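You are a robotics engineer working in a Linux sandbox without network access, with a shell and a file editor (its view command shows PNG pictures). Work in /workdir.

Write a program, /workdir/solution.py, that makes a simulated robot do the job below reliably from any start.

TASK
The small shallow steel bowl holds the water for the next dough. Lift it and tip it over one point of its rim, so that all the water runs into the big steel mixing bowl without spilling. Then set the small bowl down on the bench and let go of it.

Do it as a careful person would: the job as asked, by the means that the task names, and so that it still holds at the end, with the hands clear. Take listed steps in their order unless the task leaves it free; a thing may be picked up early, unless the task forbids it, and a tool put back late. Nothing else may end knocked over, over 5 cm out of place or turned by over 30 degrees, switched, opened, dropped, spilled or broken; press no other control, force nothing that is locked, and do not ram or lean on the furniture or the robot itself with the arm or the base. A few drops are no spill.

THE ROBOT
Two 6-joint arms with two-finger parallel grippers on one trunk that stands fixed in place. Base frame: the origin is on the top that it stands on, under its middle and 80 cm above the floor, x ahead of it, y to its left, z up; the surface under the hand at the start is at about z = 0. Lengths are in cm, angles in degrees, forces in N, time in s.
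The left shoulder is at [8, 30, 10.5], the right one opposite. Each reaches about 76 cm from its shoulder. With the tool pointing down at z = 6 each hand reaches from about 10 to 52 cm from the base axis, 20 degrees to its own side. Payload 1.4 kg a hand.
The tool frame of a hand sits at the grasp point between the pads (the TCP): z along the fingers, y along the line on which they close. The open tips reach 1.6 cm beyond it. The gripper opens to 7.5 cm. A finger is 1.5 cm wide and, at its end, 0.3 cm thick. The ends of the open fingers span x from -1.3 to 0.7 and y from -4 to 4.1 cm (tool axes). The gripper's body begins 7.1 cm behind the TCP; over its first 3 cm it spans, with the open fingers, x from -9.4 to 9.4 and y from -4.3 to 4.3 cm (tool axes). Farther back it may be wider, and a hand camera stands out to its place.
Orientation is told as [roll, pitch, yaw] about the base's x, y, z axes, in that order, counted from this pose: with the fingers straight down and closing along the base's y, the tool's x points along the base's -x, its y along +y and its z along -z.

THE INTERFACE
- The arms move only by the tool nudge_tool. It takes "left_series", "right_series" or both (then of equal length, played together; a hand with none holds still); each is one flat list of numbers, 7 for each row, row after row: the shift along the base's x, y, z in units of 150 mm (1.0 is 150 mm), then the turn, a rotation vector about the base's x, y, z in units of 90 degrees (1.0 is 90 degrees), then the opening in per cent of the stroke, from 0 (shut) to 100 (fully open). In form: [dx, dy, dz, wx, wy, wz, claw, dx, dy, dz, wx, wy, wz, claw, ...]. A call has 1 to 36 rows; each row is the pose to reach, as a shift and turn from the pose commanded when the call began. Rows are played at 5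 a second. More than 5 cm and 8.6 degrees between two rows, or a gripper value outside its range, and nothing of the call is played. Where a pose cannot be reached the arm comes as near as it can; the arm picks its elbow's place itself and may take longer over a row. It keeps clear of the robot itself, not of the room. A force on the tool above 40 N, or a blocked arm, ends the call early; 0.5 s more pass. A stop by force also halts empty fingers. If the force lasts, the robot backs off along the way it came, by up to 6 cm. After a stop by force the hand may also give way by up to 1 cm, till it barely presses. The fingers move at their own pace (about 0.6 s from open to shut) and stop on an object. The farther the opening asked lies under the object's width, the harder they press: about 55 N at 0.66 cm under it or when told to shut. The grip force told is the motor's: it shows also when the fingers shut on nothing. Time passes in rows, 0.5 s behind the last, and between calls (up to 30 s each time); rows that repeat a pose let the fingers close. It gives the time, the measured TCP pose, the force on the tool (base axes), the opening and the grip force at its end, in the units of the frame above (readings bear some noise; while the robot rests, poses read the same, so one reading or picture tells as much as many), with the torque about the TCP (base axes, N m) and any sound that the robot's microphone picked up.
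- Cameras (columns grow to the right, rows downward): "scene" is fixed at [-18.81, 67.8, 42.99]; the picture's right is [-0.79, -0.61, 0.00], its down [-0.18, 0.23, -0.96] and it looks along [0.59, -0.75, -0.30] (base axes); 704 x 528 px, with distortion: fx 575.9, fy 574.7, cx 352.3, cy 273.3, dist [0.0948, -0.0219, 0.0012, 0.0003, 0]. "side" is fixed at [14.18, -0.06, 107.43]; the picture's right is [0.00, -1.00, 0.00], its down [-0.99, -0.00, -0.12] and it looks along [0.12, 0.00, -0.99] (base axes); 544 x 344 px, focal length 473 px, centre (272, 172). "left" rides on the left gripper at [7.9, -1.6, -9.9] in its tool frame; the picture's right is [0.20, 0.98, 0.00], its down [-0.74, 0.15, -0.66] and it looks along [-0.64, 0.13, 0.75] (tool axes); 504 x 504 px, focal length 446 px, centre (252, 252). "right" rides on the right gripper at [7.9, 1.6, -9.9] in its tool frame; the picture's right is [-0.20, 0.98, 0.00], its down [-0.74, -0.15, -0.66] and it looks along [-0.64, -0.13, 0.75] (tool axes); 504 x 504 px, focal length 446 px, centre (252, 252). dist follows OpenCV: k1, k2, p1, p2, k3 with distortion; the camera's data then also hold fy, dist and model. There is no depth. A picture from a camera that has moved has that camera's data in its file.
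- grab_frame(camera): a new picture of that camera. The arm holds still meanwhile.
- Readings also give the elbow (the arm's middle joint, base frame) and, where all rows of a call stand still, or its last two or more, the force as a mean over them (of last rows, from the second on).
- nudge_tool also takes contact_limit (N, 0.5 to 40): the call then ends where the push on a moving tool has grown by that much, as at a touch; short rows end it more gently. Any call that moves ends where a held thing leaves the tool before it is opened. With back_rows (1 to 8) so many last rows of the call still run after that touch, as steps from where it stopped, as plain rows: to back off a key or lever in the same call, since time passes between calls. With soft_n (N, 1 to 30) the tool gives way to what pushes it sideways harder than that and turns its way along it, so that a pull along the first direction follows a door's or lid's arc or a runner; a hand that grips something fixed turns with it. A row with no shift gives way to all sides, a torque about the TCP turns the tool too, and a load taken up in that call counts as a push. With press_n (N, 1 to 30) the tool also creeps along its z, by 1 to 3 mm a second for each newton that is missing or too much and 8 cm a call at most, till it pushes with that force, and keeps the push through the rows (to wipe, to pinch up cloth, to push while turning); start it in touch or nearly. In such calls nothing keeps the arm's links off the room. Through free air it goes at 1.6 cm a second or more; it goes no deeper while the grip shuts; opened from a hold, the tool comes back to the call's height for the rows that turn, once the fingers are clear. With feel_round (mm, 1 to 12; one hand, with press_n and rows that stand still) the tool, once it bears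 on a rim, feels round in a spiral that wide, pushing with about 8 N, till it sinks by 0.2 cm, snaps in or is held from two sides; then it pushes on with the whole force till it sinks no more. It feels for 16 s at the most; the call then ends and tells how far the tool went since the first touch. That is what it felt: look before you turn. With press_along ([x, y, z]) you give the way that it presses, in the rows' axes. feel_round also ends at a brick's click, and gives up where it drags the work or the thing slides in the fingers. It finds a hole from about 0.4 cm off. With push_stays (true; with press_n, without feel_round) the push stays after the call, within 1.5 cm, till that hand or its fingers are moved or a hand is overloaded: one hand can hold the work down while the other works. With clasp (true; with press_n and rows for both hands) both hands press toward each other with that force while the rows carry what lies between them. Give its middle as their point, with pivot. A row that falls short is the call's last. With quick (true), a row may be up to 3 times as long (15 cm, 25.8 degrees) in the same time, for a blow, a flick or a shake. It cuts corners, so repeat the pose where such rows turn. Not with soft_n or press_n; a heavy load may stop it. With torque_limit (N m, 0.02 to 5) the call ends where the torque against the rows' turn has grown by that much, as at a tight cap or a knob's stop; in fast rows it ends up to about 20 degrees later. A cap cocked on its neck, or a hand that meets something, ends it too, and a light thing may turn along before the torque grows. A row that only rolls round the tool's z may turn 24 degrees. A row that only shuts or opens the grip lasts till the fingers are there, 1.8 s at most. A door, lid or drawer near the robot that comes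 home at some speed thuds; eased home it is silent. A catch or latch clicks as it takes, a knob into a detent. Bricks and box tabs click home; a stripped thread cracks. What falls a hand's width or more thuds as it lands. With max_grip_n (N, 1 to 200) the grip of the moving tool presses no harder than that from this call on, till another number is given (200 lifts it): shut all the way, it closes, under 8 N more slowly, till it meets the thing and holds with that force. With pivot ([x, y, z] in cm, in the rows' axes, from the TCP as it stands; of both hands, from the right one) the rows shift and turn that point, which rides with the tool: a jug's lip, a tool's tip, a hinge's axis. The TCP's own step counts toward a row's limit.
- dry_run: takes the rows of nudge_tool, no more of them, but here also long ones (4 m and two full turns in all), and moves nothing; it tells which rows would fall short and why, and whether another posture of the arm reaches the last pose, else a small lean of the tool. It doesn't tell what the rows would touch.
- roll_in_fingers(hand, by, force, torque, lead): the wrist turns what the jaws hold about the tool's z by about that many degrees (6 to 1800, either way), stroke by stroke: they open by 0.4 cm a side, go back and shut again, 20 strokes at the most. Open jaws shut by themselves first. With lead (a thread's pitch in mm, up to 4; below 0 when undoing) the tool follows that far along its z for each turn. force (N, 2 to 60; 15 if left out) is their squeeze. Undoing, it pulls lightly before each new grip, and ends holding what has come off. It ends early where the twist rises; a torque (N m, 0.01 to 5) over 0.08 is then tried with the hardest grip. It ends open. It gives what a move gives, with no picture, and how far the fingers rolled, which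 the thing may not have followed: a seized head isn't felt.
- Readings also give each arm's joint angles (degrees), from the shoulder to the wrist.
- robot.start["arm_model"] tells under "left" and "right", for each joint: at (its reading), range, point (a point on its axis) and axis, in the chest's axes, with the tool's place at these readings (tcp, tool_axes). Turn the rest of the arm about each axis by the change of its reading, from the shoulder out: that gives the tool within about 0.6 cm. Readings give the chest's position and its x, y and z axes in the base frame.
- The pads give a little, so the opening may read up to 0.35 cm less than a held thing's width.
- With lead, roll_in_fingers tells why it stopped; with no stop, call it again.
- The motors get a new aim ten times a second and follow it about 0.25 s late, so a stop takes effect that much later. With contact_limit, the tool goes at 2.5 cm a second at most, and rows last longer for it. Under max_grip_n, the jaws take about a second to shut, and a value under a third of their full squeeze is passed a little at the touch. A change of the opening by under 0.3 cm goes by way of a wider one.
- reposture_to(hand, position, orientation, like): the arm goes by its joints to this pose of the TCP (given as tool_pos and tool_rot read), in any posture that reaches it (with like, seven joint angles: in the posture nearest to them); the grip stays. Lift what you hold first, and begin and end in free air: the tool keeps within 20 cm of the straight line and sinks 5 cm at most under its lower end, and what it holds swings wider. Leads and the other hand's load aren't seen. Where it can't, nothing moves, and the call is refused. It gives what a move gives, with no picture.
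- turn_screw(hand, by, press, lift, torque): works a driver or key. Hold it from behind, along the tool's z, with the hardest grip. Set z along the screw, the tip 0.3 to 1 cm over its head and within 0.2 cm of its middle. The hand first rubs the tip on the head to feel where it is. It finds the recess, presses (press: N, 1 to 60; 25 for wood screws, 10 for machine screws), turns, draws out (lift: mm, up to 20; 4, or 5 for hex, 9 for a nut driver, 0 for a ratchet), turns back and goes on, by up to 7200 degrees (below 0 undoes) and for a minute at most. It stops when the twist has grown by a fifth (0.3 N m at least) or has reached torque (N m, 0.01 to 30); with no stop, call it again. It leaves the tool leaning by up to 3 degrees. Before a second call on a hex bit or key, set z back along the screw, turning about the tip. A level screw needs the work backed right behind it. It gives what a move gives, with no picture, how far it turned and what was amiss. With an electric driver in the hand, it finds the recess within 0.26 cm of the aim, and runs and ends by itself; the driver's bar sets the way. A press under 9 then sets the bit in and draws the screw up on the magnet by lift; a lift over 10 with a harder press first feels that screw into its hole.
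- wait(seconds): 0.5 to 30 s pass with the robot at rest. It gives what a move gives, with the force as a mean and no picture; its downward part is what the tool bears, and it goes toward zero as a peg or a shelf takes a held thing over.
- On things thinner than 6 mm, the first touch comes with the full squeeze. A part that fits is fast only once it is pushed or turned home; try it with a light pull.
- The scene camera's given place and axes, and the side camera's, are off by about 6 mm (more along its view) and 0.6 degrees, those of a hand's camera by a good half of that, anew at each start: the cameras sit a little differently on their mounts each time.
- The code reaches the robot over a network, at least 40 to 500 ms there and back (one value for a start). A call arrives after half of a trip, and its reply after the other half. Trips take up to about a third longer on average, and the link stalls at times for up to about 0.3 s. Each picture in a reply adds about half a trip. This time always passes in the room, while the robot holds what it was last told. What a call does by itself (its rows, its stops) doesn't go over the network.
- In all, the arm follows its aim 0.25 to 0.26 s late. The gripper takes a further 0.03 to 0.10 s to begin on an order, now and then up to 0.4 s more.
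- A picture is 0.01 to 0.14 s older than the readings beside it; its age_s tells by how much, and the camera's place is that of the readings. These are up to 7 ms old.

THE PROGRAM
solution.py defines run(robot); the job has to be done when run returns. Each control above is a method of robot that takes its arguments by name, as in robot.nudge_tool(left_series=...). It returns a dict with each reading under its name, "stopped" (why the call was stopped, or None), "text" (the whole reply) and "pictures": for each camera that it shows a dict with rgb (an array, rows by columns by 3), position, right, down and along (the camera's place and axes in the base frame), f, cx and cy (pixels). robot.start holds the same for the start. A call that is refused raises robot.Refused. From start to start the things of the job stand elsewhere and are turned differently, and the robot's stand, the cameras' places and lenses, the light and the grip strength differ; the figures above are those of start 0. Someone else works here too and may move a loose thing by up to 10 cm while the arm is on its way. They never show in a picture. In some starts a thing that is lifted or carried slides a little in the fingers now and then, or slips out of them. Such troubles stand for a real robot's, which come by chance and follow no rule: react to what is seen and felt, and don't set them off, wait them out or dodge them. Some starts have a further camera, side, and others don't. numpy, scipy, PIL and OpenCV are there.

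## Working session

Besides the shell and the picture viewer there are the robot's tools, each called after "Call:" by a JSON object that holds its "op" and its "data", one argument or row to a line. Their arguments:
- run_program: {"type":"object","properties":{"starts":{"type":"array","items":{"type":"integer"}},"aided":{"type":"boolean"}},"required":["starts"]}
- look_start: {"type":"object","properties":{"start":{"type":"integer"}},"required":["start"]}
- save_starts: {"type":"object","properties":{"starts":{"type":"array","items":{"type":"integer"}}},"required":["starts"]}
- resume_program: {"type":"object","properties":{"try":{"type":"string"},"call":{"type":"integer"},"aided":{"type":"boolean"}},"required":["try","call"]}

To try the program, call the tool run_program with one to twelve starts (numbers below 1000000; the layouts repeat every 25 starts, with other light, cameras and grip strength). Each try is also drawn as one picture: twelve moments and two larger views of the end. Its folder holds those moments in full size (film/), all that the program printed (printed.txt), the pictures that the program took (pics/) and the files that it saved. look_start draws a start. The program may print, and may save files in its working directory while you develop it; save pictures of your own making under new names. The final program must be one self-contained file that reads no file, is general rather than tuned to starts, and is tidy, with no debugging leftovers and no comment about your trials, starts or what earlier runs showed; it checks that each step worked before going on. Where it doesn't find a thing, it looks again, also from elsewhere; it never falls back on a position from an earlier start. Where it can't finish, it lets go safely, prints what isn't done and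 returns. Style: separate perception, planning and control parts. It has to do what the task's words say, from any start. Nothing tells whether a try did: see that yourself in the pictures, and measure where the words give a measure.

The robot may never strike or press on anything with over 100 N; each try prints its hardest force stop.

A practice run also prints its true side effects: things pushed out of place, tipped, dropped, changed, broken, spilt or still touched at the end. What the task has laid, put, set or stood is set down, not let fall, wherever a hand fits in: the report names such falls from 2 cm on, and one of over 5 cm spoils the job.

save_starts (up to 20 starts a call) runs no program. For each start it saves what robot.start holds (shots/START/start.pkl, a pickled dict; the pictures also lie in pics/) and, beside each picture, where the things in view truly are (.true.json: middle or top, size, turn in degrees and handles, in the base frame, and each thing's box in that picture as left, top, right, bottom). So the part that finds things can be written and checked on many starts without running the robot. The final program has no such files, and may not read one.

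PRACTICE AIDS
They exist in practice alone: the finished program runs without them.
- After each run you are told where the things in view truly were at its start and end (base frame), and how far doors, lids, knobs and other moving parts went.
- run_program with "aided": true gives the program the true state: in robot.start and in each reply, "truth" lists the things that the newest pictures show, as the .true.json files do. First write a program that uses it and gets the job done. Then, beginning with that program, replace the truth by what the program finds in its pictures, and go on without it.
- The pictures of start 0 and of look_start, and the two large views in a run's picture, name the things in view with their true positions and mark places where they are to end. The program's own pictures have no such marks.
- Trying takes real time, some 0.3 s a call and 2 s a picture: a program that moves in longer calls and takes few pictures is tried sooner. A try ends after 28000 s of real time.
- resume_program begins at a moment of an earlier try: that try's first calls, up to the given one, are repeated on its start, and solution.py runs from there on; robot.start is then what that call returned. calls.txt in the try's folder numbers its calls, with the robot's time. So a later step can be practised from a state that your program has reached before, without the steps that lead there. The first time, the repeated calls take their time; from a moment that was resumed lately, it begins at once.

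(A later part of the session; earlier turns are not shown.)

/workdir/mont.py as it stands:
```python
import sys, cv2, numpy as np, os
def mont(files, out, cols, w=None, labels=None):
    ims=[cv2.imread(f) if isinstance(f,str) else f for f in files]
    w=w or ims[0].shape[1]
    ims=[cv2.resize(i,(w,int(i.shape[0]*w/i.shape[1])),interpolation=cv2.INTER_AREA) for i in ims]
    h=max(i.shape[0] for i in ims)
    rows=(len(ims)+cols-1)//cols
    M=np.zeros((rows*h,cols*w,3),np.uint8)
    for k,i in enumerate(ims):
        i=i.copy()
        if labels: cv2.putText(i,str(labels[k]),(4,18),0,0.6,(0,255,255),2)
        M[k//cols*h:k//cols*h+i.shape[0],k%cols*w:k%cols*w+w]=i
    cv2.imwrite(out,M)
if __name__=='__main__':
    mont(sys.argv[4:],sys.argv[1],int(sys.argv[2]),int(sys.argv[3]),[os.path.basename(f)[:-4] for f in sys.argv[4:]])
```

View /workdir/v/a.png

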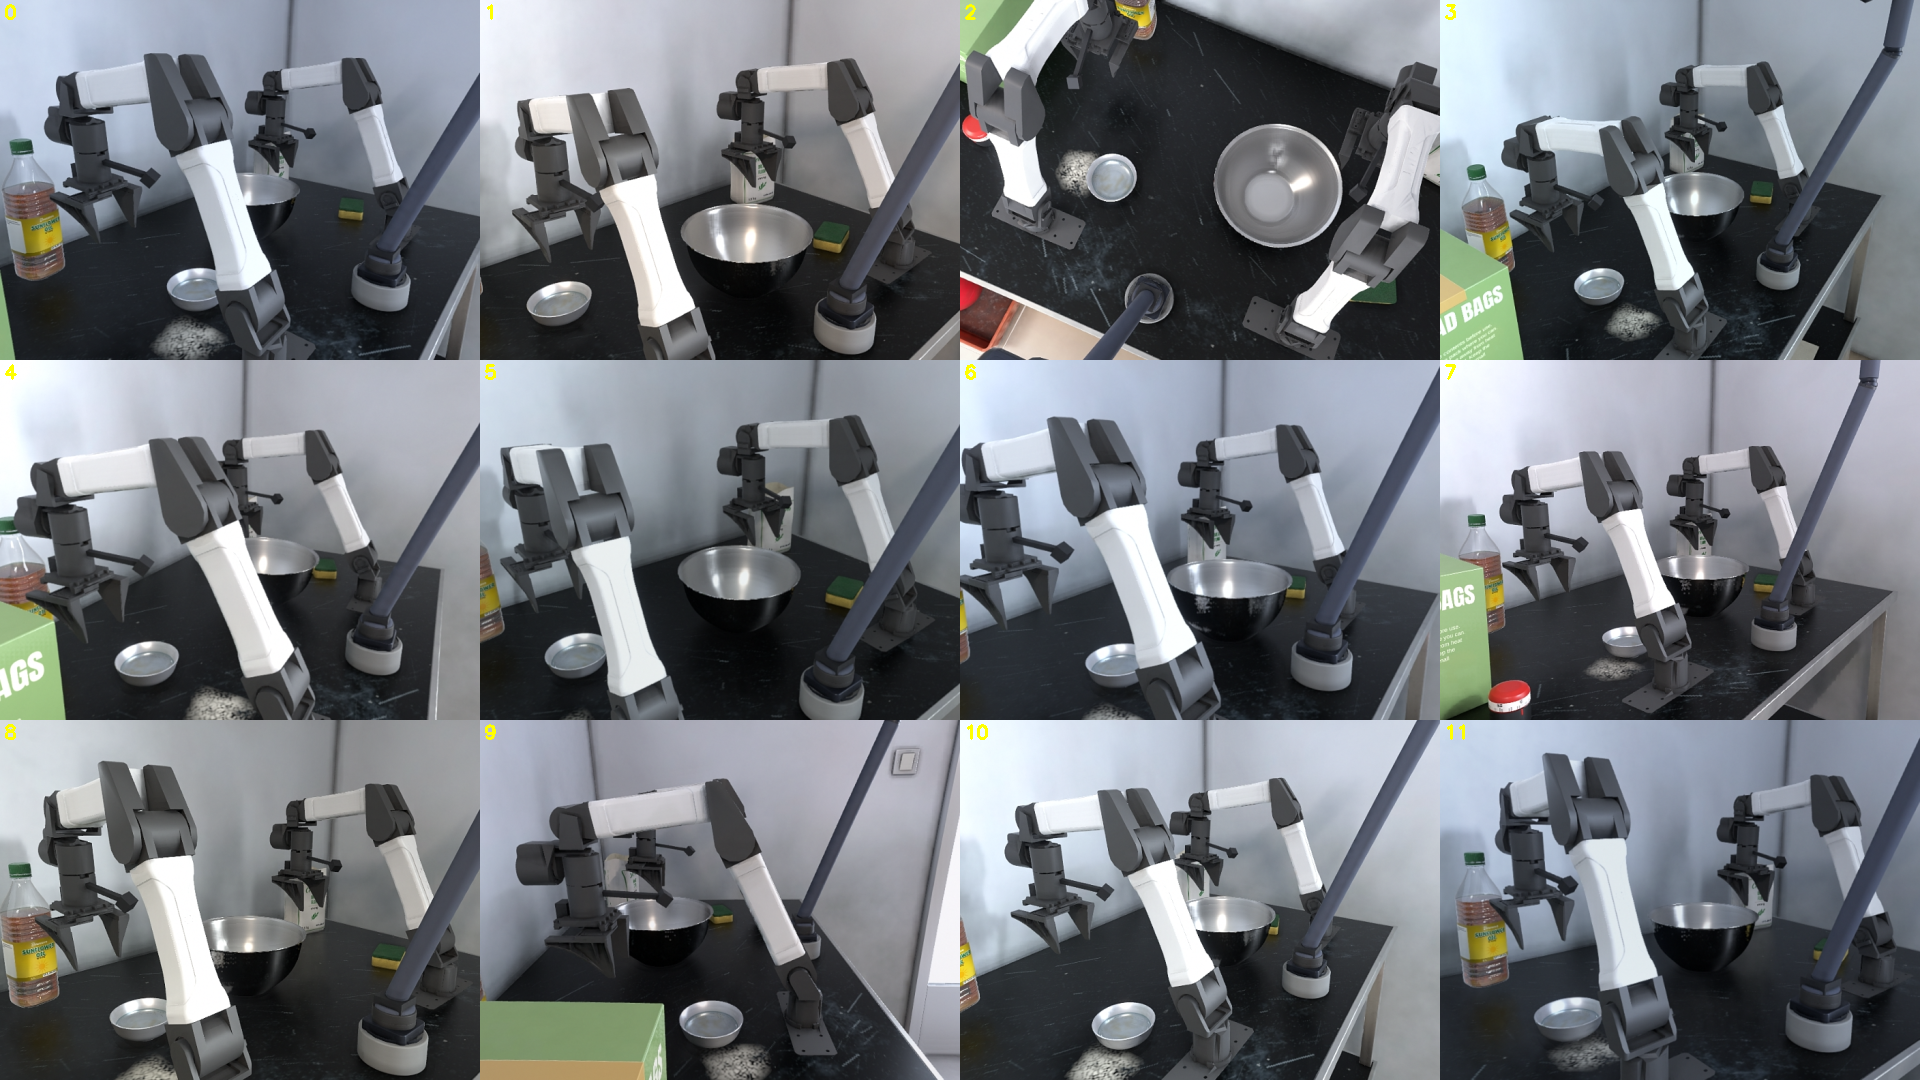

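View /workdir/v/b.png

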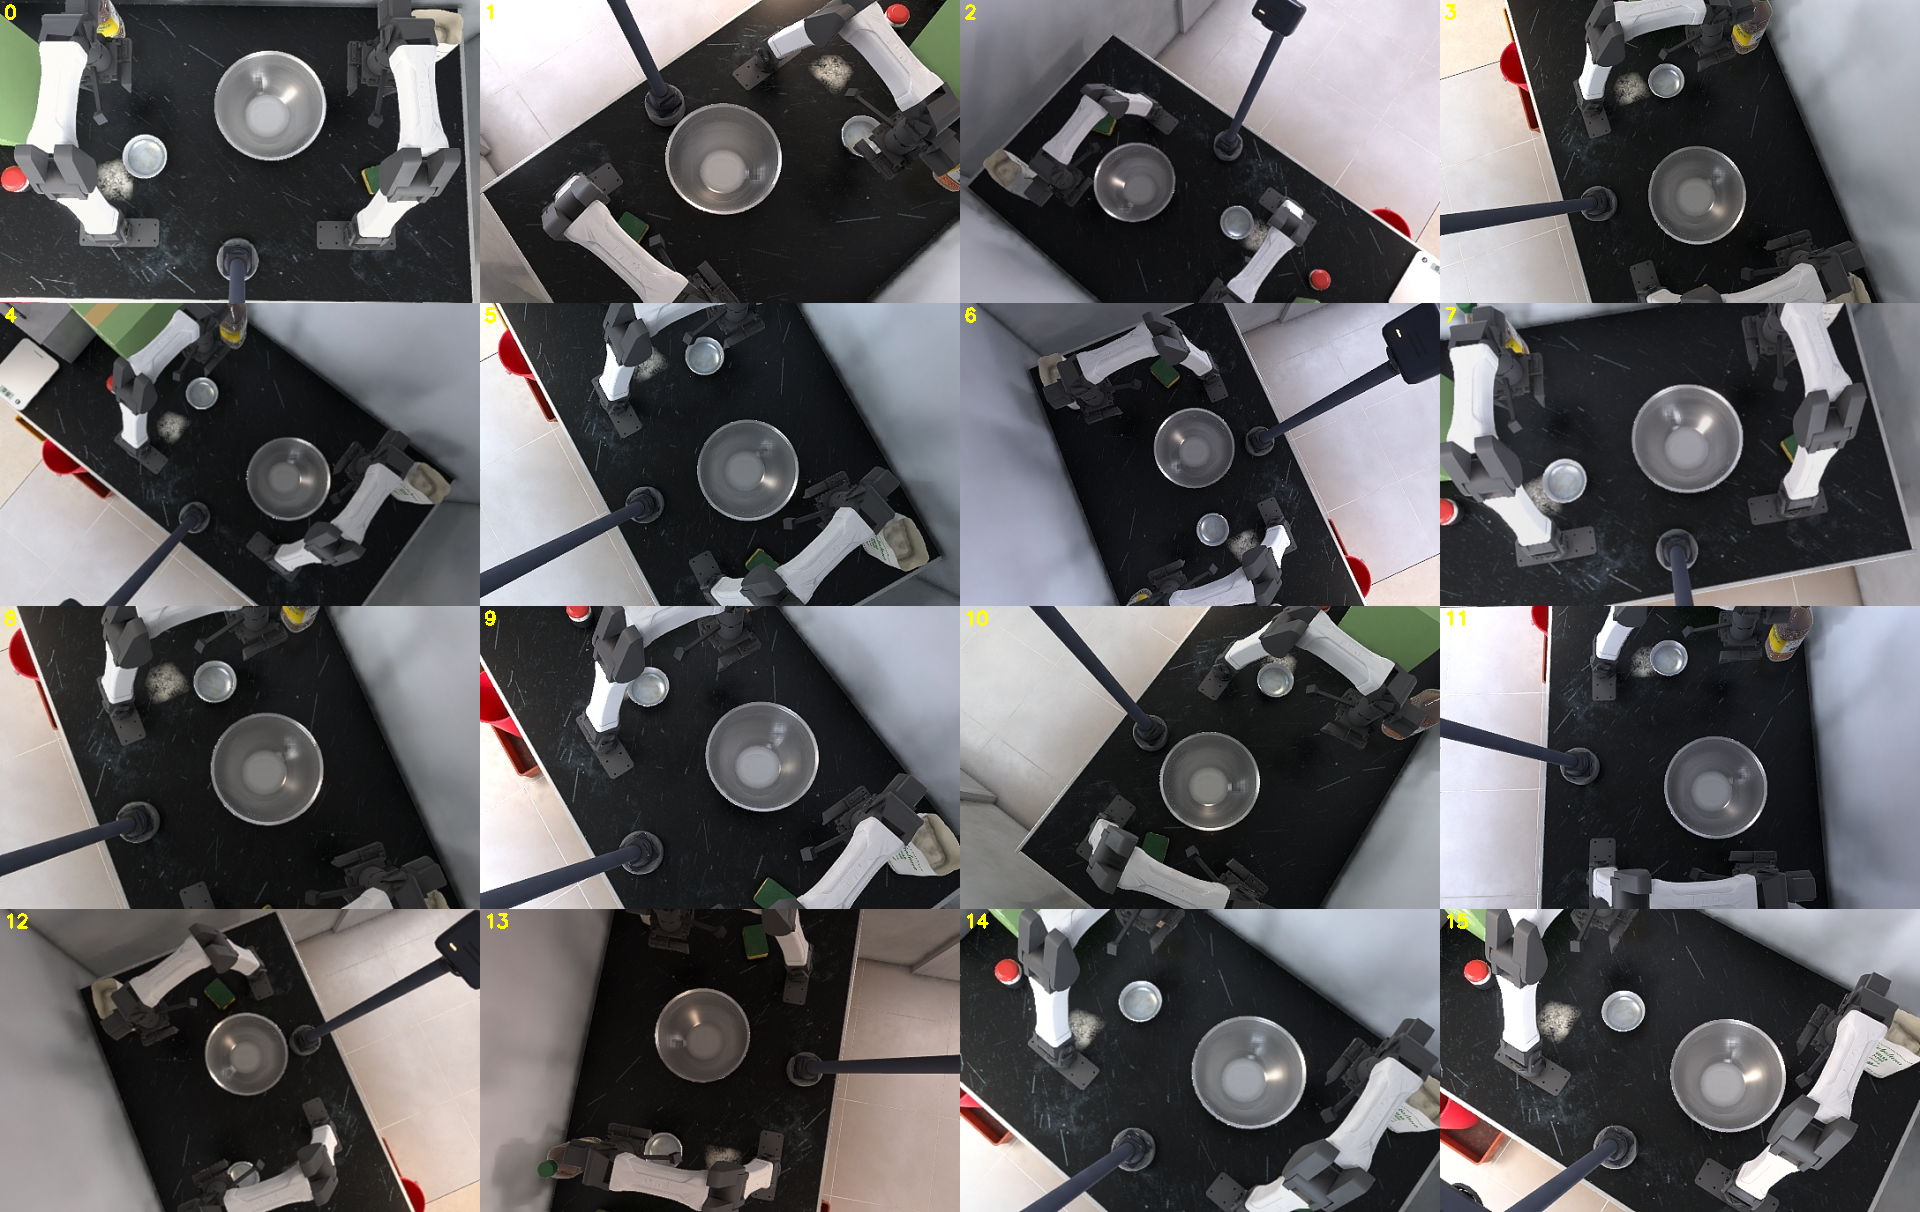

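```bash
cd /workdir; cat > lib.py <<'E'
import numpy as np, cv2, pickle
from scipy.spatial.transform import Rotation as Rot
R0=np.diag([-1.,1.,-1.])
def rpy2R(r): return Rot.from_euler('xyz',r,degrees=True).as_matrix()@R0
def R2rpy(R): return Rot.from_matrix(R@R0).as_euler('xyz',degrees=True)
def turn(axis,deg):
    a=np.asarray(axis,float); return Rot.from_rotvec(a/np.linalg.norm(a)*np.radians(deg)).as_matrix()
def rv(R): return Rot.from_matrix(R).as_rotvec(degrees=True)
def rod(a,t):
    K=np.array([[0,-a[2],a[1]],[a[2],0,-a[0]],[-a[1],a[0],0]]); return np.eye(3)+np.sin(t)*K+(1-np.cos(t))*K@K
class Kin:
    def __init__(s,start,hand):
        m=start['arm_model'][hand]; s.idx=[i for i,a in enumerate(m['axis']) if np.linalg.norm(a)>0.5]
        c=np.array(start['chest position'])
        s.ax=np.array([m['axis'][i] for i in s.idx],float); s.ax/=np.linalg.norm(s.ax,axis=1)[:,None]
        s.pt=np.array([m['point'][i] for i in s.idx])+c
        s.at=np.array([m['at'][i] for i in s.idx]); s.rng=np.array([m['range'][i] for i in s.idx])
        s.tcp=np.array(m['tcp'])+c; s.R=rpy2R(start[hand+'_tool_rot'])
    def fk(s,q):
        R=np.eye(3); t=np.zeros(3); P=[];A=[]
        for a,p,d in zip(s.ax,s.pt,np.radians(q-s.at)):
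            P.append(R@p+t); A.append(R@a)
            r=rod(a,d); t=t+R@(p-r@p); R=R@r
        return R@s.tcp+t, R@s.R, np.array(P), np.array(A)
    def ik(s,p,R,q,it=40):
        q=np.array(q,float)
        for _ in range(it):
            pp,RR,P,A=s.fk(q)
            e=np.r_[p-pp,20*np.radians(rv(R@RR.T))]
            if np.linalg.norm(e)<0.02: return q,True
            J=np.vstack([np.cross(A,pp-P).T,20*A.T])
            dq=np.degrees(np.linalg.solve(J.T@J+0.5*np.eye(6),J.T@e))
            dq*=min(1,25/np.abs(dq).max()); q=np.clip(q+dq,s.rng[:,0],s.rng[:,1])
        return q,False
    def margin(s,q): return np.minimum(q-s.rng[:,0],s.rng[:,1]-q).min()
def project(c,X):
    X=np.asarray(X,float)-c['position']
    z=X@c['along']; x=X@c['right']/z; y=X@c['down']/z
    if 'dist' in c:
        k1,k2,p1,p2,k3=c['dist'][:5]; r2=x*x+y*y; g=1+r2*(k1+r2*(k2+r2*k3))
        x,y=x*g+2*p1*x*y+p2*(r2+2*x*x), y*g+p1*(r2+2*y*y)+2*p2*x*y
    return np.stack([c['f']*x+c['cx'],c.get('fy',c['f'])*y+c['cy']],-1)
class Arm:
    def __init__(s,robot,hand):
        s.r=robot; s.h=hand; s.last=robot.start; s.p,s.R=s.pose(); s.claw=100
    def pose(s): return np.array(s.last[s.h+'_tool_pos']),rpy2R(s.last[s.h+'_tool_rot'])
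    def play(s,poses,claw=None,**kw):
        if claw is not None: s.claw=claw
        for i in range(0,len(poses),36):
            rows=[]
            for p,R in poses[i:i+36]: rows+=list((p-s.p)/15)+list(rv(R@s.R.T)/90)+[s.claw]
            s.last=s.r.nudge_tool(**{s.h+'_series':[float(x) for x in rows]},**kw)
            s.p,s.R=poses[i:i+36][-1]
            p,R=s.pose(); L=s.last
            print('t',L['time'],'cmd',s.p.round(1),'err',(p-s.p).round(2),rv(R@s.R.T).round(1),'F',L[s.h+'_ft_force'],'gap',L[s.h+'_finger_gap'],L[s.h+'_grip_force'],'q',L[s.h+'_joint angles'],L['stopped'],list(L.get('pictures',{})))
        return s.last
    def go(s,p,R,v=10,w=25,claw=None,**kw):
        p=np.array(p,float); r=rv(R@s.R.T)
        n=max(2,int(np.ceil(5*1.57*max(np.linalg.norm(p-s.p)/v,np.linalg.norm(r)/w))))
        u=(1-np.cos(np.pi*np.arange(1,n+1)/n))/2
        return s.play([(s.p+(p-s.p)*k,Rot.from_rotvec(r*k,degrees=True).as_matrix()@s.R) for k in u],claw,**kw)
E
cat > t1.py <<'E'
from lib import *
st=pickle.load(open('shots/0/start.pkl','rb')); K=Kin(st,'left')
print(K.fk(K.at)[:2])
for pitch in (0,-15,-30,-45,-60):
  print('pitch',pitch)
  for z in (30,25,20,16,12,8,4):
    row=''
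    for r in range(8,70,4):
        q,ok=K.ik(np.array([6+r,30,z]),rpy2R([0,pitch,0]),K.at,100)
        row+='%4d'%K.margin(q) if ok else '   .'
    print('%3d'%z,row)
  print('   ',''.join('%4d'%r for r in range(8,70,4)))
E
python3 t1.py
```

```text
(array([39.79, 29.75, 13.16]), array([[-9.99986292e-01, -5.23589206e-03,  2.74153172e-05],
       [-5.23596383e-03,  9.99972585e-01, -5.23589206e-03],
       [ 0.00000000e+00, -5.23596383e-03, -9.99986292e-01]]))
pitch 0
 30    .   .   .   .   .   .   .   .   .   .   .   .   .   .   .   .
 25    .   .   .   .   .   .   .   .   .   .   .   .   .   .   .   .
 20    .   .   .   .   .   .   .   .   .   .   .   .   .   .   .   .
 16    .   .   2   4   4   3   0   .   .   .   .   .   .   .   .   .
 12    3   8  11  13  13  12  10   5   .   .   .   .   .   .   .   .
  8   12  17  21  22  22  21  18  14   8   .   .   .   .   .   .   .
  4   22  27  30  32  32  30  27  23  17   7   .   .   .   .   .   .
       8  12  16  20  24  28  32  36  40  44  48  52  56  60  64  68
pitch -15
 30    .   .   .   .   .   .   .   .   .   .   .   .   .   .   .   .
 25    .   .   .   .   .   .   .   .   .   .   .   .   .   .   .   .
 20    .   .   3   6   8   9   8   6   0   .   .   .   .   .   .   .
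 16    0   6  11  15  17  18  18  16  12   5   .   .   .   .   .   .
 12    7  14  20  24  26  27  27  25  22  17   5   .   .   .   .   .
  8   14  22  29  33  36  37  36  34  31  26  18   .   .   .   .   .
  4   22  25  30  36  43  46  45  43  40  35  28  13   .   .   .   .
       8  12  16  20  24  28  32  36  40  44  48  52  56  60  64  68
pitch -30
 30    .   .   .   .   0   1   1   .   .   .   .   .   .   .   .   .
 25    .   .   4   8  12  14  15  15  12   6   .   .   .   .   .   .
 20    0   7  13  18  23  25  27  27  26  23  16   .   .   .   .   .
 16    5  13  20  26  31  34  36  36  36  33  28  19   .   .   .   .
 12   10  19  28  35  40  43  45  46  45  42  38  32   .   .   .   .
  8   15  26  29  33  38  44  52  55  54  51  47  41  31   .   .   .
  4   13  18  20  24  30  37  45  53  63  60  56  50  41   .   .   .
       8  12  16  20  24  28  32  36  40  44  48  52  56  60  64  68
pitch -45
 30    .   1   7  13  17  21  23  25  24  22  15   .   .   .   .   .
 25    1   9  16  22  27  32  35  37  37  36  34  27   .   .   .   .
 20    7  15  23  31  37  42  46  48  49  49  47  43  35   .   .   .
 16   10  20  29  38  43  47  52  57  58  58  56  53  47  29   .   .
 12    7  15  25  31  34  38  44  50  58  67  65  62  57  47   .   .
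  8    .   9  21  22  25  30  36  43  51  61  71  70  65  57  26   .
  4    .   2  11  13  16  22  29  37  46  55  66  77  73  64  40   .
       8  12  16  20  24  28  32  36  40  44  48  52  56  60  64  68
pitch -60
 30    6  14  22  29  35  40  44  48  50  51  50  47  40   .   .   .
 25   11  20  27  34  42  50  55  59  61  62  62  60  57  43   .   .
 20    6  12  19  28  37  42  46  51  57  64  73  72  69  61  38   .
 16    .   5  13  23  30  33  37  42  49  56  65  75  78  71  52   .
 12    .   .   6  19  21  23  28  34  41  49  58  69  80  78  62  36
  8    .   .   .  11  12  15  20  27  35  44  53  63  75  82  68  46
  4    .   .   .   1   3   7  14  21  30  39  49  59  71  78  70  53
       8  12  16  20  24  28  32  36  40  44  48  52  56  60  64  68
```

```bash
cd /workdir; cat > ex1.py <<'E'
def run(robot):
    A=Arm(robot,'left'); K=Kin(robot.start,'left')
    T={t['name']:t for t in robot.start['truth']}
    c=np.array(T['small steel bowl']['centre']); print(c)
    log=[]
    def snap():
        r=robot.grab_frame(camera='left'); log.append(r); print({k:v for k,v in r.items() if k not in('pictures','text','truth')})
    for d,z,rpy in [((-8,0),12,(0,0,0)),((-4,0),8,(0,0,0)),((-10,0),10,(0,-20,0)),((-10,0),5,(0,-35,0)),((-10,0),12,(0,-20,0)),((-5,0),10,(0,-20,0)),((-5,0),10,(0,-20,60)),((-5,0),10,(0,-20,-60))]:
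        R=rpy2R(rpy)
        if abs(rpy[2])>1: R=turn([0,1,0],rpy[1])@rpy2R((0,0,rpy[2]))
        A.go([c[0]+d[0],c[1]+d[1],z],R); snap()
    print(A.last['text'])
    pickle.dump(log,open('log.pkl','wb'))
E
cat lib.py ex1.py > solution.py
```

```text
(no output)
```

Call:
{"op": "run_program", "data": {
  "starts": [5],
  "aided": true
}}

```text
start 5: the program ran to its end; ended at 30 s after 17 calls; force stops 0; side effects: none; picture: runs/003_start5/film.png
truly, at the start (base frame, cm): small steel bowl middle [35.0, 29.0, 2.1], turned 19.0 degrees; steel mixing bowl middle [29.4, -5.1, 6.3], turned 22.0 degrees; open bag of flour middle [53.0, -38.0, 9.4], turned -98.0 degrees; sunflower oil bottle middle [59.0, 40.0, 13.7], turned -80.0 degrees; sponge middle [21.0, -32.0, 1.6]
truly, at the end (base frame, cm): small steel bowl middle [35.0, 29.0, 2.1], turned 19.0 degrees; steel mixing bowl middle [29.4, -5.1, 6.3], turned 22.0 degrees; open bag of flour middle [53.0, -38.0, 9.4], turned -98.0 degrees; sponge middle [21.0, -32.0, 1.6]; sunflower oil bottle middle [59.0, 40.0, 13.7], turned -80.0 degrees
[35.  29.   2.1]
t 2.9 cmd [27. 29. 12.] err [-0.1   0.09 -0.04] [-0.3  0.3 -0.2] F [2.4, 0.5, 1.0] gap 7.51 0.1 q [1.9, -3.9, 0.0, 109.6, 74.5, 89.7, 1.7] None []
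{'stopped': None, 'taken': ''}
t 5.3 cmd [31. 29.  8.] err [-0.19 -0.02 -0.03] [-0.1  0.1 -0.2] F [-0.9, -0.1, -0.4] gap 7.51 0.0 q [2.0, 5.5, 0.0, 109.3, 65.4, 89.9, 1.8] None []
{'stopped': None, 'taken': ''}
t 8.0 cmd [25. 29. 10.] err [-0.04  0.01  0.1 ] [ 0.   0.3 -0.2] F [0.7, 0.5, 1.2] gap 7.51 0.1 q [3.2, -27.5, 0.0, 130.6, 57.2, 91.0, 2.8] None []
{'stopped': None, 'taken': ''}
t 9.8 cmd [25. 29.  5.] err [-0.03 -0.02  3.11] [ 0.   9.7 -0.4] F [2.4, 1.3, 1.7] gap 7.51 0.0 q [3.6, -33.3, 0.0, 139.0, 49.1, 91.3, 2.9] None []
{'stopped': None, 'taken': ''}
t 12.3 cmd [25. 29. 12.] err [-0.03 -0.06  3.06] [ 0.3  9.2 -0.1] F [-2.3, 0.7, -3.3] gap 7.51 0.1 q [3.2, -17.9, 0.0, 112.9, 74.2, 90.8, 3.0] None []
{'stopped': None, 'taken': ''}
t 14.5 cmd [30. 29. 10.] err [-0.25 -0.03  3.16] [0.3 9.6 0.3] F [-3.2, -0.9, -2.1] gap 7.51 0.0 q [2.5, -7.5, 0.0, 109.2, 68.0, 90.8, 2.7] None []
{'stopped': None, 'taken': ''}
t 19.6 cmd [30. 29. 10.] err [-0.1   0.04  3.12] [-7.2  4.9 -3.3] F [3.1, -1.1, 1.7] gap 7.51 0.0 q [-13.0, -14.0, 0.0, 117.3, 63.7, 79.0, 46.3] None []
{'stopped': None, 'taken': ''}
t 28.0 cmd [30. 29. 10.] err [-0.11  0.03  3.18] [7.3 4.9 3. ] F [1.6, -0.6, 0.9] gap 7.51 0.0 q [17.6, -12.6, 0.0, 116.0, 64.5, 102.0, -41.2] None []
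t 29.2 cmd [30. 29. 10.] err [-0.16 -0.04  3.17] [7.3 4.7 3. ] F [1.9, -0.5, 1.4] gap 7.51 0.1 q [17.9, -12.8, 0.0, 116.3, 64.4, 102.1, -41.7] None []
{'stopped': None, 'taken': ''}
time: 29.2
left_tool_pos: [29.84, 28.96, 13.17]
left_tool_rot: [17.1, -1.2, -58.5]
left_ft_force: [1.9, -0.5, 1.4]
left_torque: [-0.01, -0.02, -0.02]
left_finger_gap: 7.51
left_grip_force: 0.1
left_joint angles: [17.9, -12.8, 0.0, 116.3, 64.4, 102.1, -41.7]
left_elbow: [2.29, 31.08, 36.31]
right_tool_pos: [38.96, -21.91, 13.08]
right_tool_rot: [0.4, -0.4, 0.3]
right_ft_force: [0.5, 0.5, -0.1]
right_torque: [0.01, -0.02, -0.01]
right_finger_gap: 7.48
right_grip_force: 0.1
right_joint angles: [12.1, 24.5, 0.0, 73.3, 81.7, 89.7, 11.8]
right_elbow: [18.76, -27.16, 34.59]
left joints allow a turn about the tool's z of: [70.0, -170.0]
chest position: [0.01, 0.02, 10.5]
chest axes: [[1.0, 0.0, 0.0], [0.0, 1.0, 0.0], [0.0, 0.0, 1.0]]
```

```bash
cd /workdir; ls runs/003_start5 runs/003_start5/*/; cat runs/003_start5/calls.txt | cut -c1-300; python3 mont.py v/a.png 4 480 $(ls runs/003_start5/pics/*left.png | tail -8)
```

```text
runs/003_start5:
calls.txt
film
film.png
log.pkl
pics
printed.txt
solution.py

runs/003_start5/film/:
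00_0s.png
01_0s.png
02_6s.png
03_6s.png
04_12s.png
05_12s.png
06_20s.png
07_20s.png
08_28s.png
09_28s.png
10_30s.png
11_30s.png

runs/003_start5/pics/:
000_left.json
000_left.png
000_right.json
000_right.png
000_scene.json
000_scene.png
000_side.json
000_side.png
002_left.json
002_left.png
005_left.json
005_left.png
007_left.json
007_left.png
009_left.json
009_left.png
012_left.json
012_left.png
014_left.json
014_left.png
017_left.json
017_left.png
021_left.json
021_left.png
1 2.9 s nudge_tool
2 3.2 s grab_frame
3 5.3 s nudge_tool
4 5.7 s grab_frame
5 8.0 s nudge_tool
6 8.3 s grab_frame
7 9.8 s nudge_tool
8 10.1 s grab_frame
9 12.3 s nudge_tool
10 12.6 s grab_frame
11 14.5 s nudge_tool
12 14.8 s grab_frame
13 19.6 s nudge_tool
14 19.9 s grab_frame
15 28.0 s nudge_tool
16 29.2 s nudge_tool
17 29.5 s grab_frame
```

View /workdir/v/a.png

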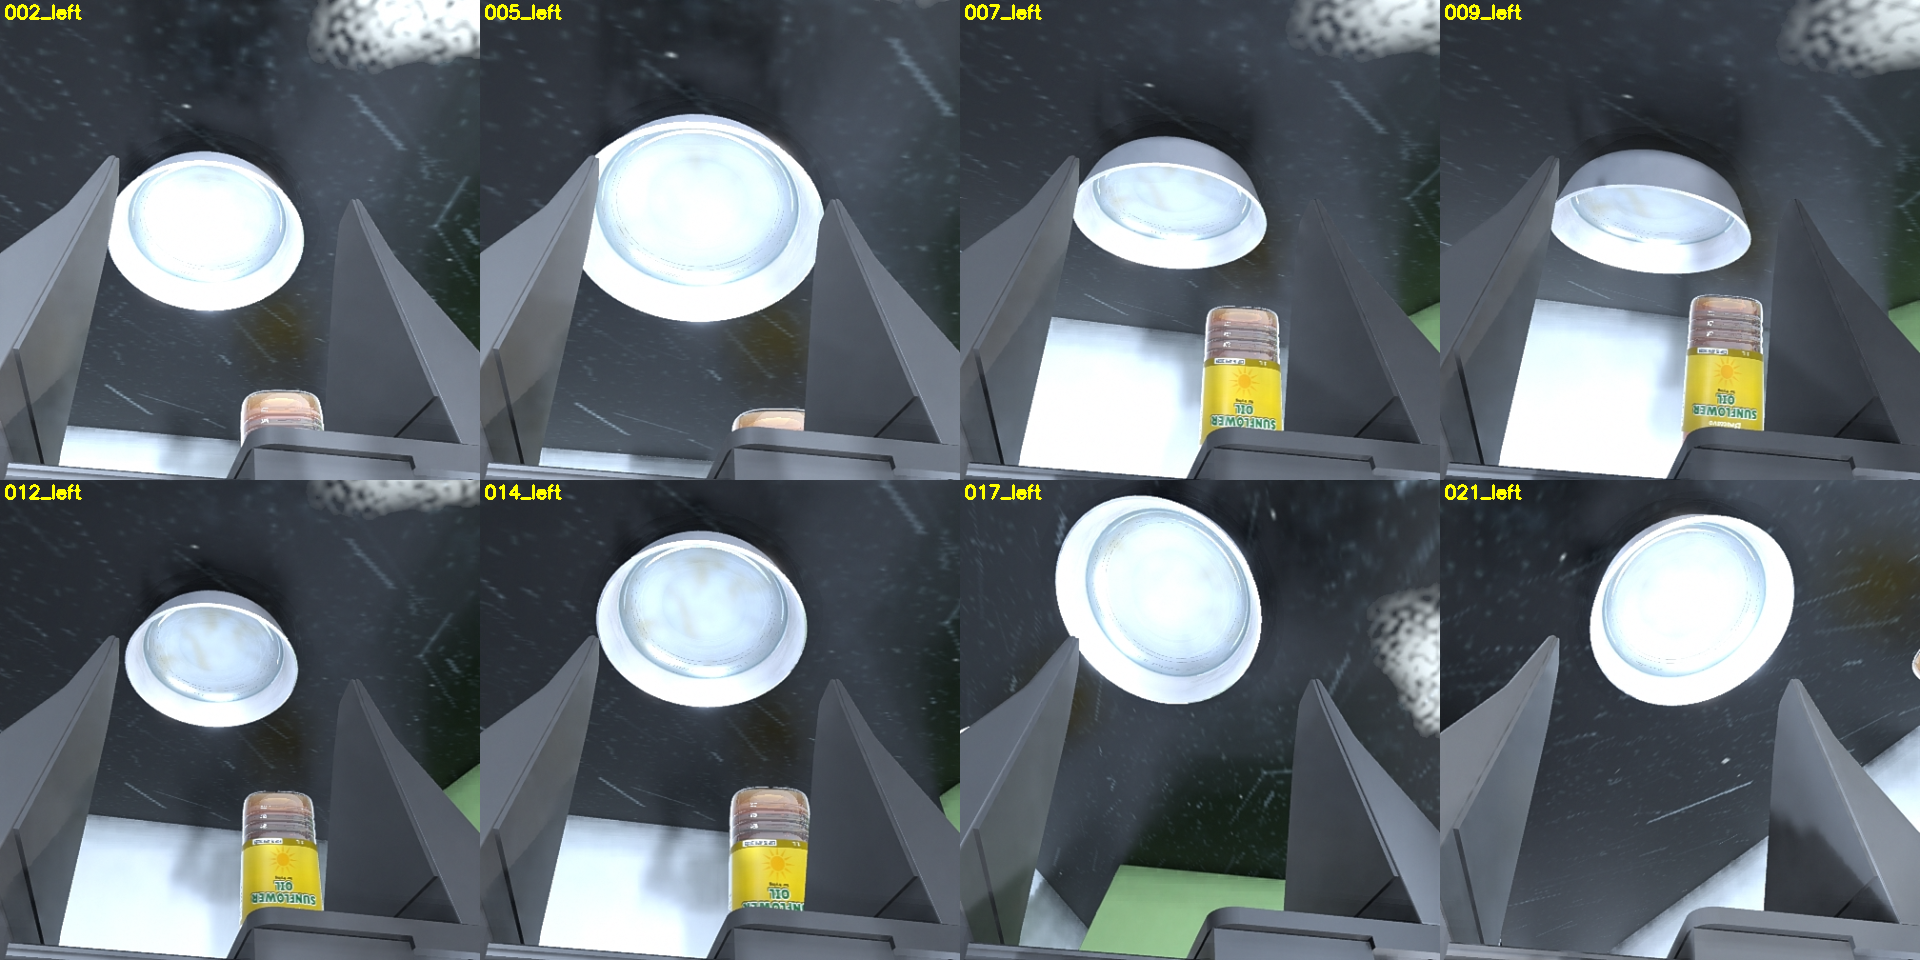

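```bash
cd /workdir; python3 -c "
import cv2,numpy as np
a=cv2.imread('runs/003_start5/pics/005_left.png')[100:360,90:370]; b=cv2.imread('runs/003_start5/pics/009_left.png')[90:350,90:370]
M=np.hstack([a,b]); M=((M/255.)**2*255).astype(np.uint8)
cv2.imwrite('v/a.png',cv2.resize(M,None,fx=3.4,fy=3.4,interpolation=cv2.INTER_CUBIC))
import pickle
L=pickle.load(open('runs/003_start5/log.pkl','rb'))
print(L[0]['text']); print(L[0].keys()); print({k:v for k,v in L[0]['pictures']['left'].items() if k!='rgb'}); print(L[0]['truth'])
"
```

```text
taken
dict_keys(['stopped', 'text', 'taken', 'truth', 'pictures'])
{'position': array([19.03, 27.6 , 22.02]), 'right': array([-0.1986,  0.98  , -0.0052]), 'down': array([0.742 , 0.1538, 0.6526]), 'along': array([ 0.6404,  0.1257, -0.7578]), 'f': 445.5, 'cx': 252.0, 'cy': 252.0, 'age_s': 0.027}
[{'name': 'small steel bowl', 'centre': [35.0, 29.0, 2.1], 'size': [11.0, 10.7, 4.1], 'yaw': 19.0, 'tilt': 0, 'foot_top_z': [0.0, 4.1]}, {'name': 'steel mixing bowl', 'centre': [29.4, -5.1, 6.3], 'size': [26.0, 25.6, 12.5], 'yaw': 22.0, 'tilt': 0, 'foot_top_z': [0.0, 12.5]}, {'name': 'open bag of flour', 'centre': [53.0, -38.0, 9.4], 'size': [12.1, 8.1, 18.8], 'yaw': -98.0, 'tilt': 0, 'foot_top_z': [0.0, 18.8]}, {'name': 'sponge', 'centre': [21.0, -32.0, 1.6], 'corners': [[25.3, -35.2, 0.3], [22.3, -26.8, 0.3], [16.7, -28.8, 1.7], [19.7, -37.2, 2.9]], 'top_z': 3.2}, {'name': 'sunflower oil bottle', 'centre': [59.0, 40.0, 13.7], 'size': [8.0, 8.0, 27.3], 'yaw': -80.0, 'tilt': 0, 'foot_top_z': [0.0, 27.3]}]
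```

View /workdir/v/a.png

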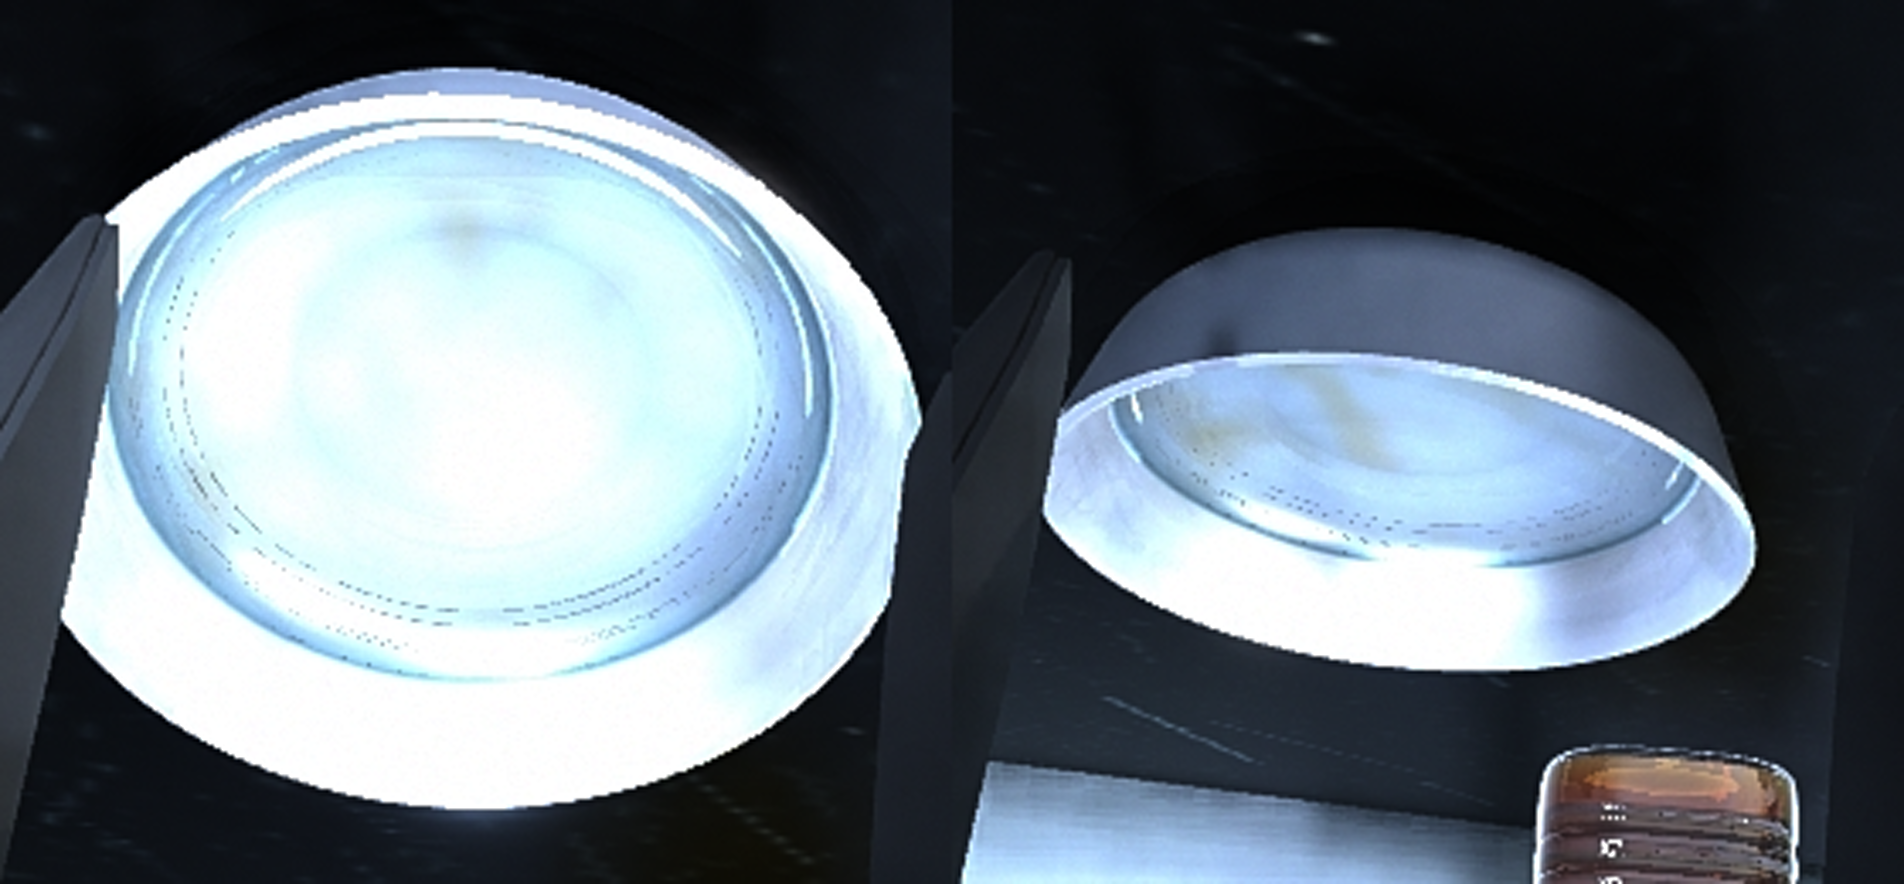

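```bash
cd /workdir; cat > t2.py <<'E'
from lib import *
from scipy.optimize import least_squares
from scipy.ndimage import map_coordinates
from mont import mont
L=pickle.load(open('runs/003_start5/log.pkl','rb'))
def circ(c,n,r,a):
    n=n/np.linalg.norm(n); u=np.cross([0,1,0],n); u/=np.linalg.norm(u); v=np.cross(n,u)
    return c+r*(np.cos(a)[:,None]*u+np.sin(a)[:,None]*v)
def rays(cam,uv):
    d=cam['along']+np.outer((uv[:,0]-cam['cx'])/cam['f'],cam['right'])+np.outer((uv[:,1]-cam['cy'])/cam['f'],cam['down']); return d
def fit(cam,g,c,r,n=np.array([0,0,1.]),ws=(30,15,8,4,3)):
    a=np.linspace(0,2*np.pi,180,endpoint=False)
    for w in ws:
        uv=project(cam,circ(c,n,r,a)); t=np.roll(uv,-1,0)-np.roll(uv,1,0); nr=np.c_[t[:,1],-t[:,0]]; nr/=np.linalg.norm(nr,axis=1)[:,None]
        if ((uv-uv.mean(0))*nr).sum()<0: nr=-nr
        s=np.arange(-w,w+.1,.25); P=uv[:,None]+s[None,:,None]*nr[:,None]
        I=map_coordinates(g,[P[...,1]-.5,P[...,0]-.5],order=1); G=-np.gradient(I,axis=1); k=G.argmax(1); pts=P[np.arange(len(a)),k]
        d=rays(cam,pts)
        def res(x):
            nn=np.r_[x[3:],1]; nn/=np.linalg.norm(nn); X=cam['position']+d*(((x[:3]-cam['position'])@nn)/(d@nn))[:,None]
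            return np.linalg.norm(X-x[:3],axis=1)-r
        o=least_squares(res,np.r_[c,n[:2]/n[2]],loss='cauchy',f_scale=0.005*w); c=o.x[:3]; n=np.r_[o.x[3:],1]; n/=np.linalg.norm(n)
    return c,n,pts,o.fun
ims=[]
for l in L:
    cam=l['pictures']['left']; g=cv2.GaussianBlur(cam['rgb'].astype(np.float32).mean(2),(0,0),.8)
    c,n,pts,f=fit(cam,g,np.array([35,29,4.1]),5.35)
    print(c.round(2),np.degrees(n[:2]).round(1),np.median(abs(f)).round(3),(abs(f)<.05).mean())
    im=cv2.resize(cam['rgb'][...,::-1],None,fx=3,fy=3,interpolation=cv2.INTER_CUBIC); im=((im/255.)**1.5*255).astype(np.uint8)
    a=np.linspace(0,2*np.pi,120)
    for dz,r,col in [(0,5.35,(0,0,255)),(2.0,4.55,(0,160,0)),(3,4.3,(255,0,255)),(4.1,3.3,(0,255,255))]:
        for p in project(cam,circ(c-n*dz,n,r,a)): cv2.circle(im,tuple((p*3).astype(int)),1,col,-1)
    m=(project(cam,c)*3).astype(int); im=cv2.getRectSubPix(im,(800,700),(float(m[0]),float(m[1]-40))); ims.append(im)
mont([ims[i] for i in (0,1,2,3,5,7)],'v/a.png',3,660)
E
python3 t2.py
```

```text
[34.53 28.74  4.7 ] [-0.6  0.4] 0.013 0.8666666666666667
[34.42 28.69  4.62] [-0.8 -1. ] 0.02 0.6666666666666666
[34.48 28.75  4.64] [-0.8  0.4] 0.011 0.9
[34.46 28.78  4.57] [-0.8  0.4] 0.013 0.8888888888888888
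[34.51 28.77  4.76] [-0.5  0.5] 0.002 0.9777777777777777
[34.67 28.86  4.65] [-0.7  0.4] 0.01 0.9777777777777777
[34.98 28.8   4.82] [-1.1  0.2] 0.008 0.9444444444444444
[34.56 29.03  4.69] [-0.6  0.5] 0.008 0.9222222222222223
```

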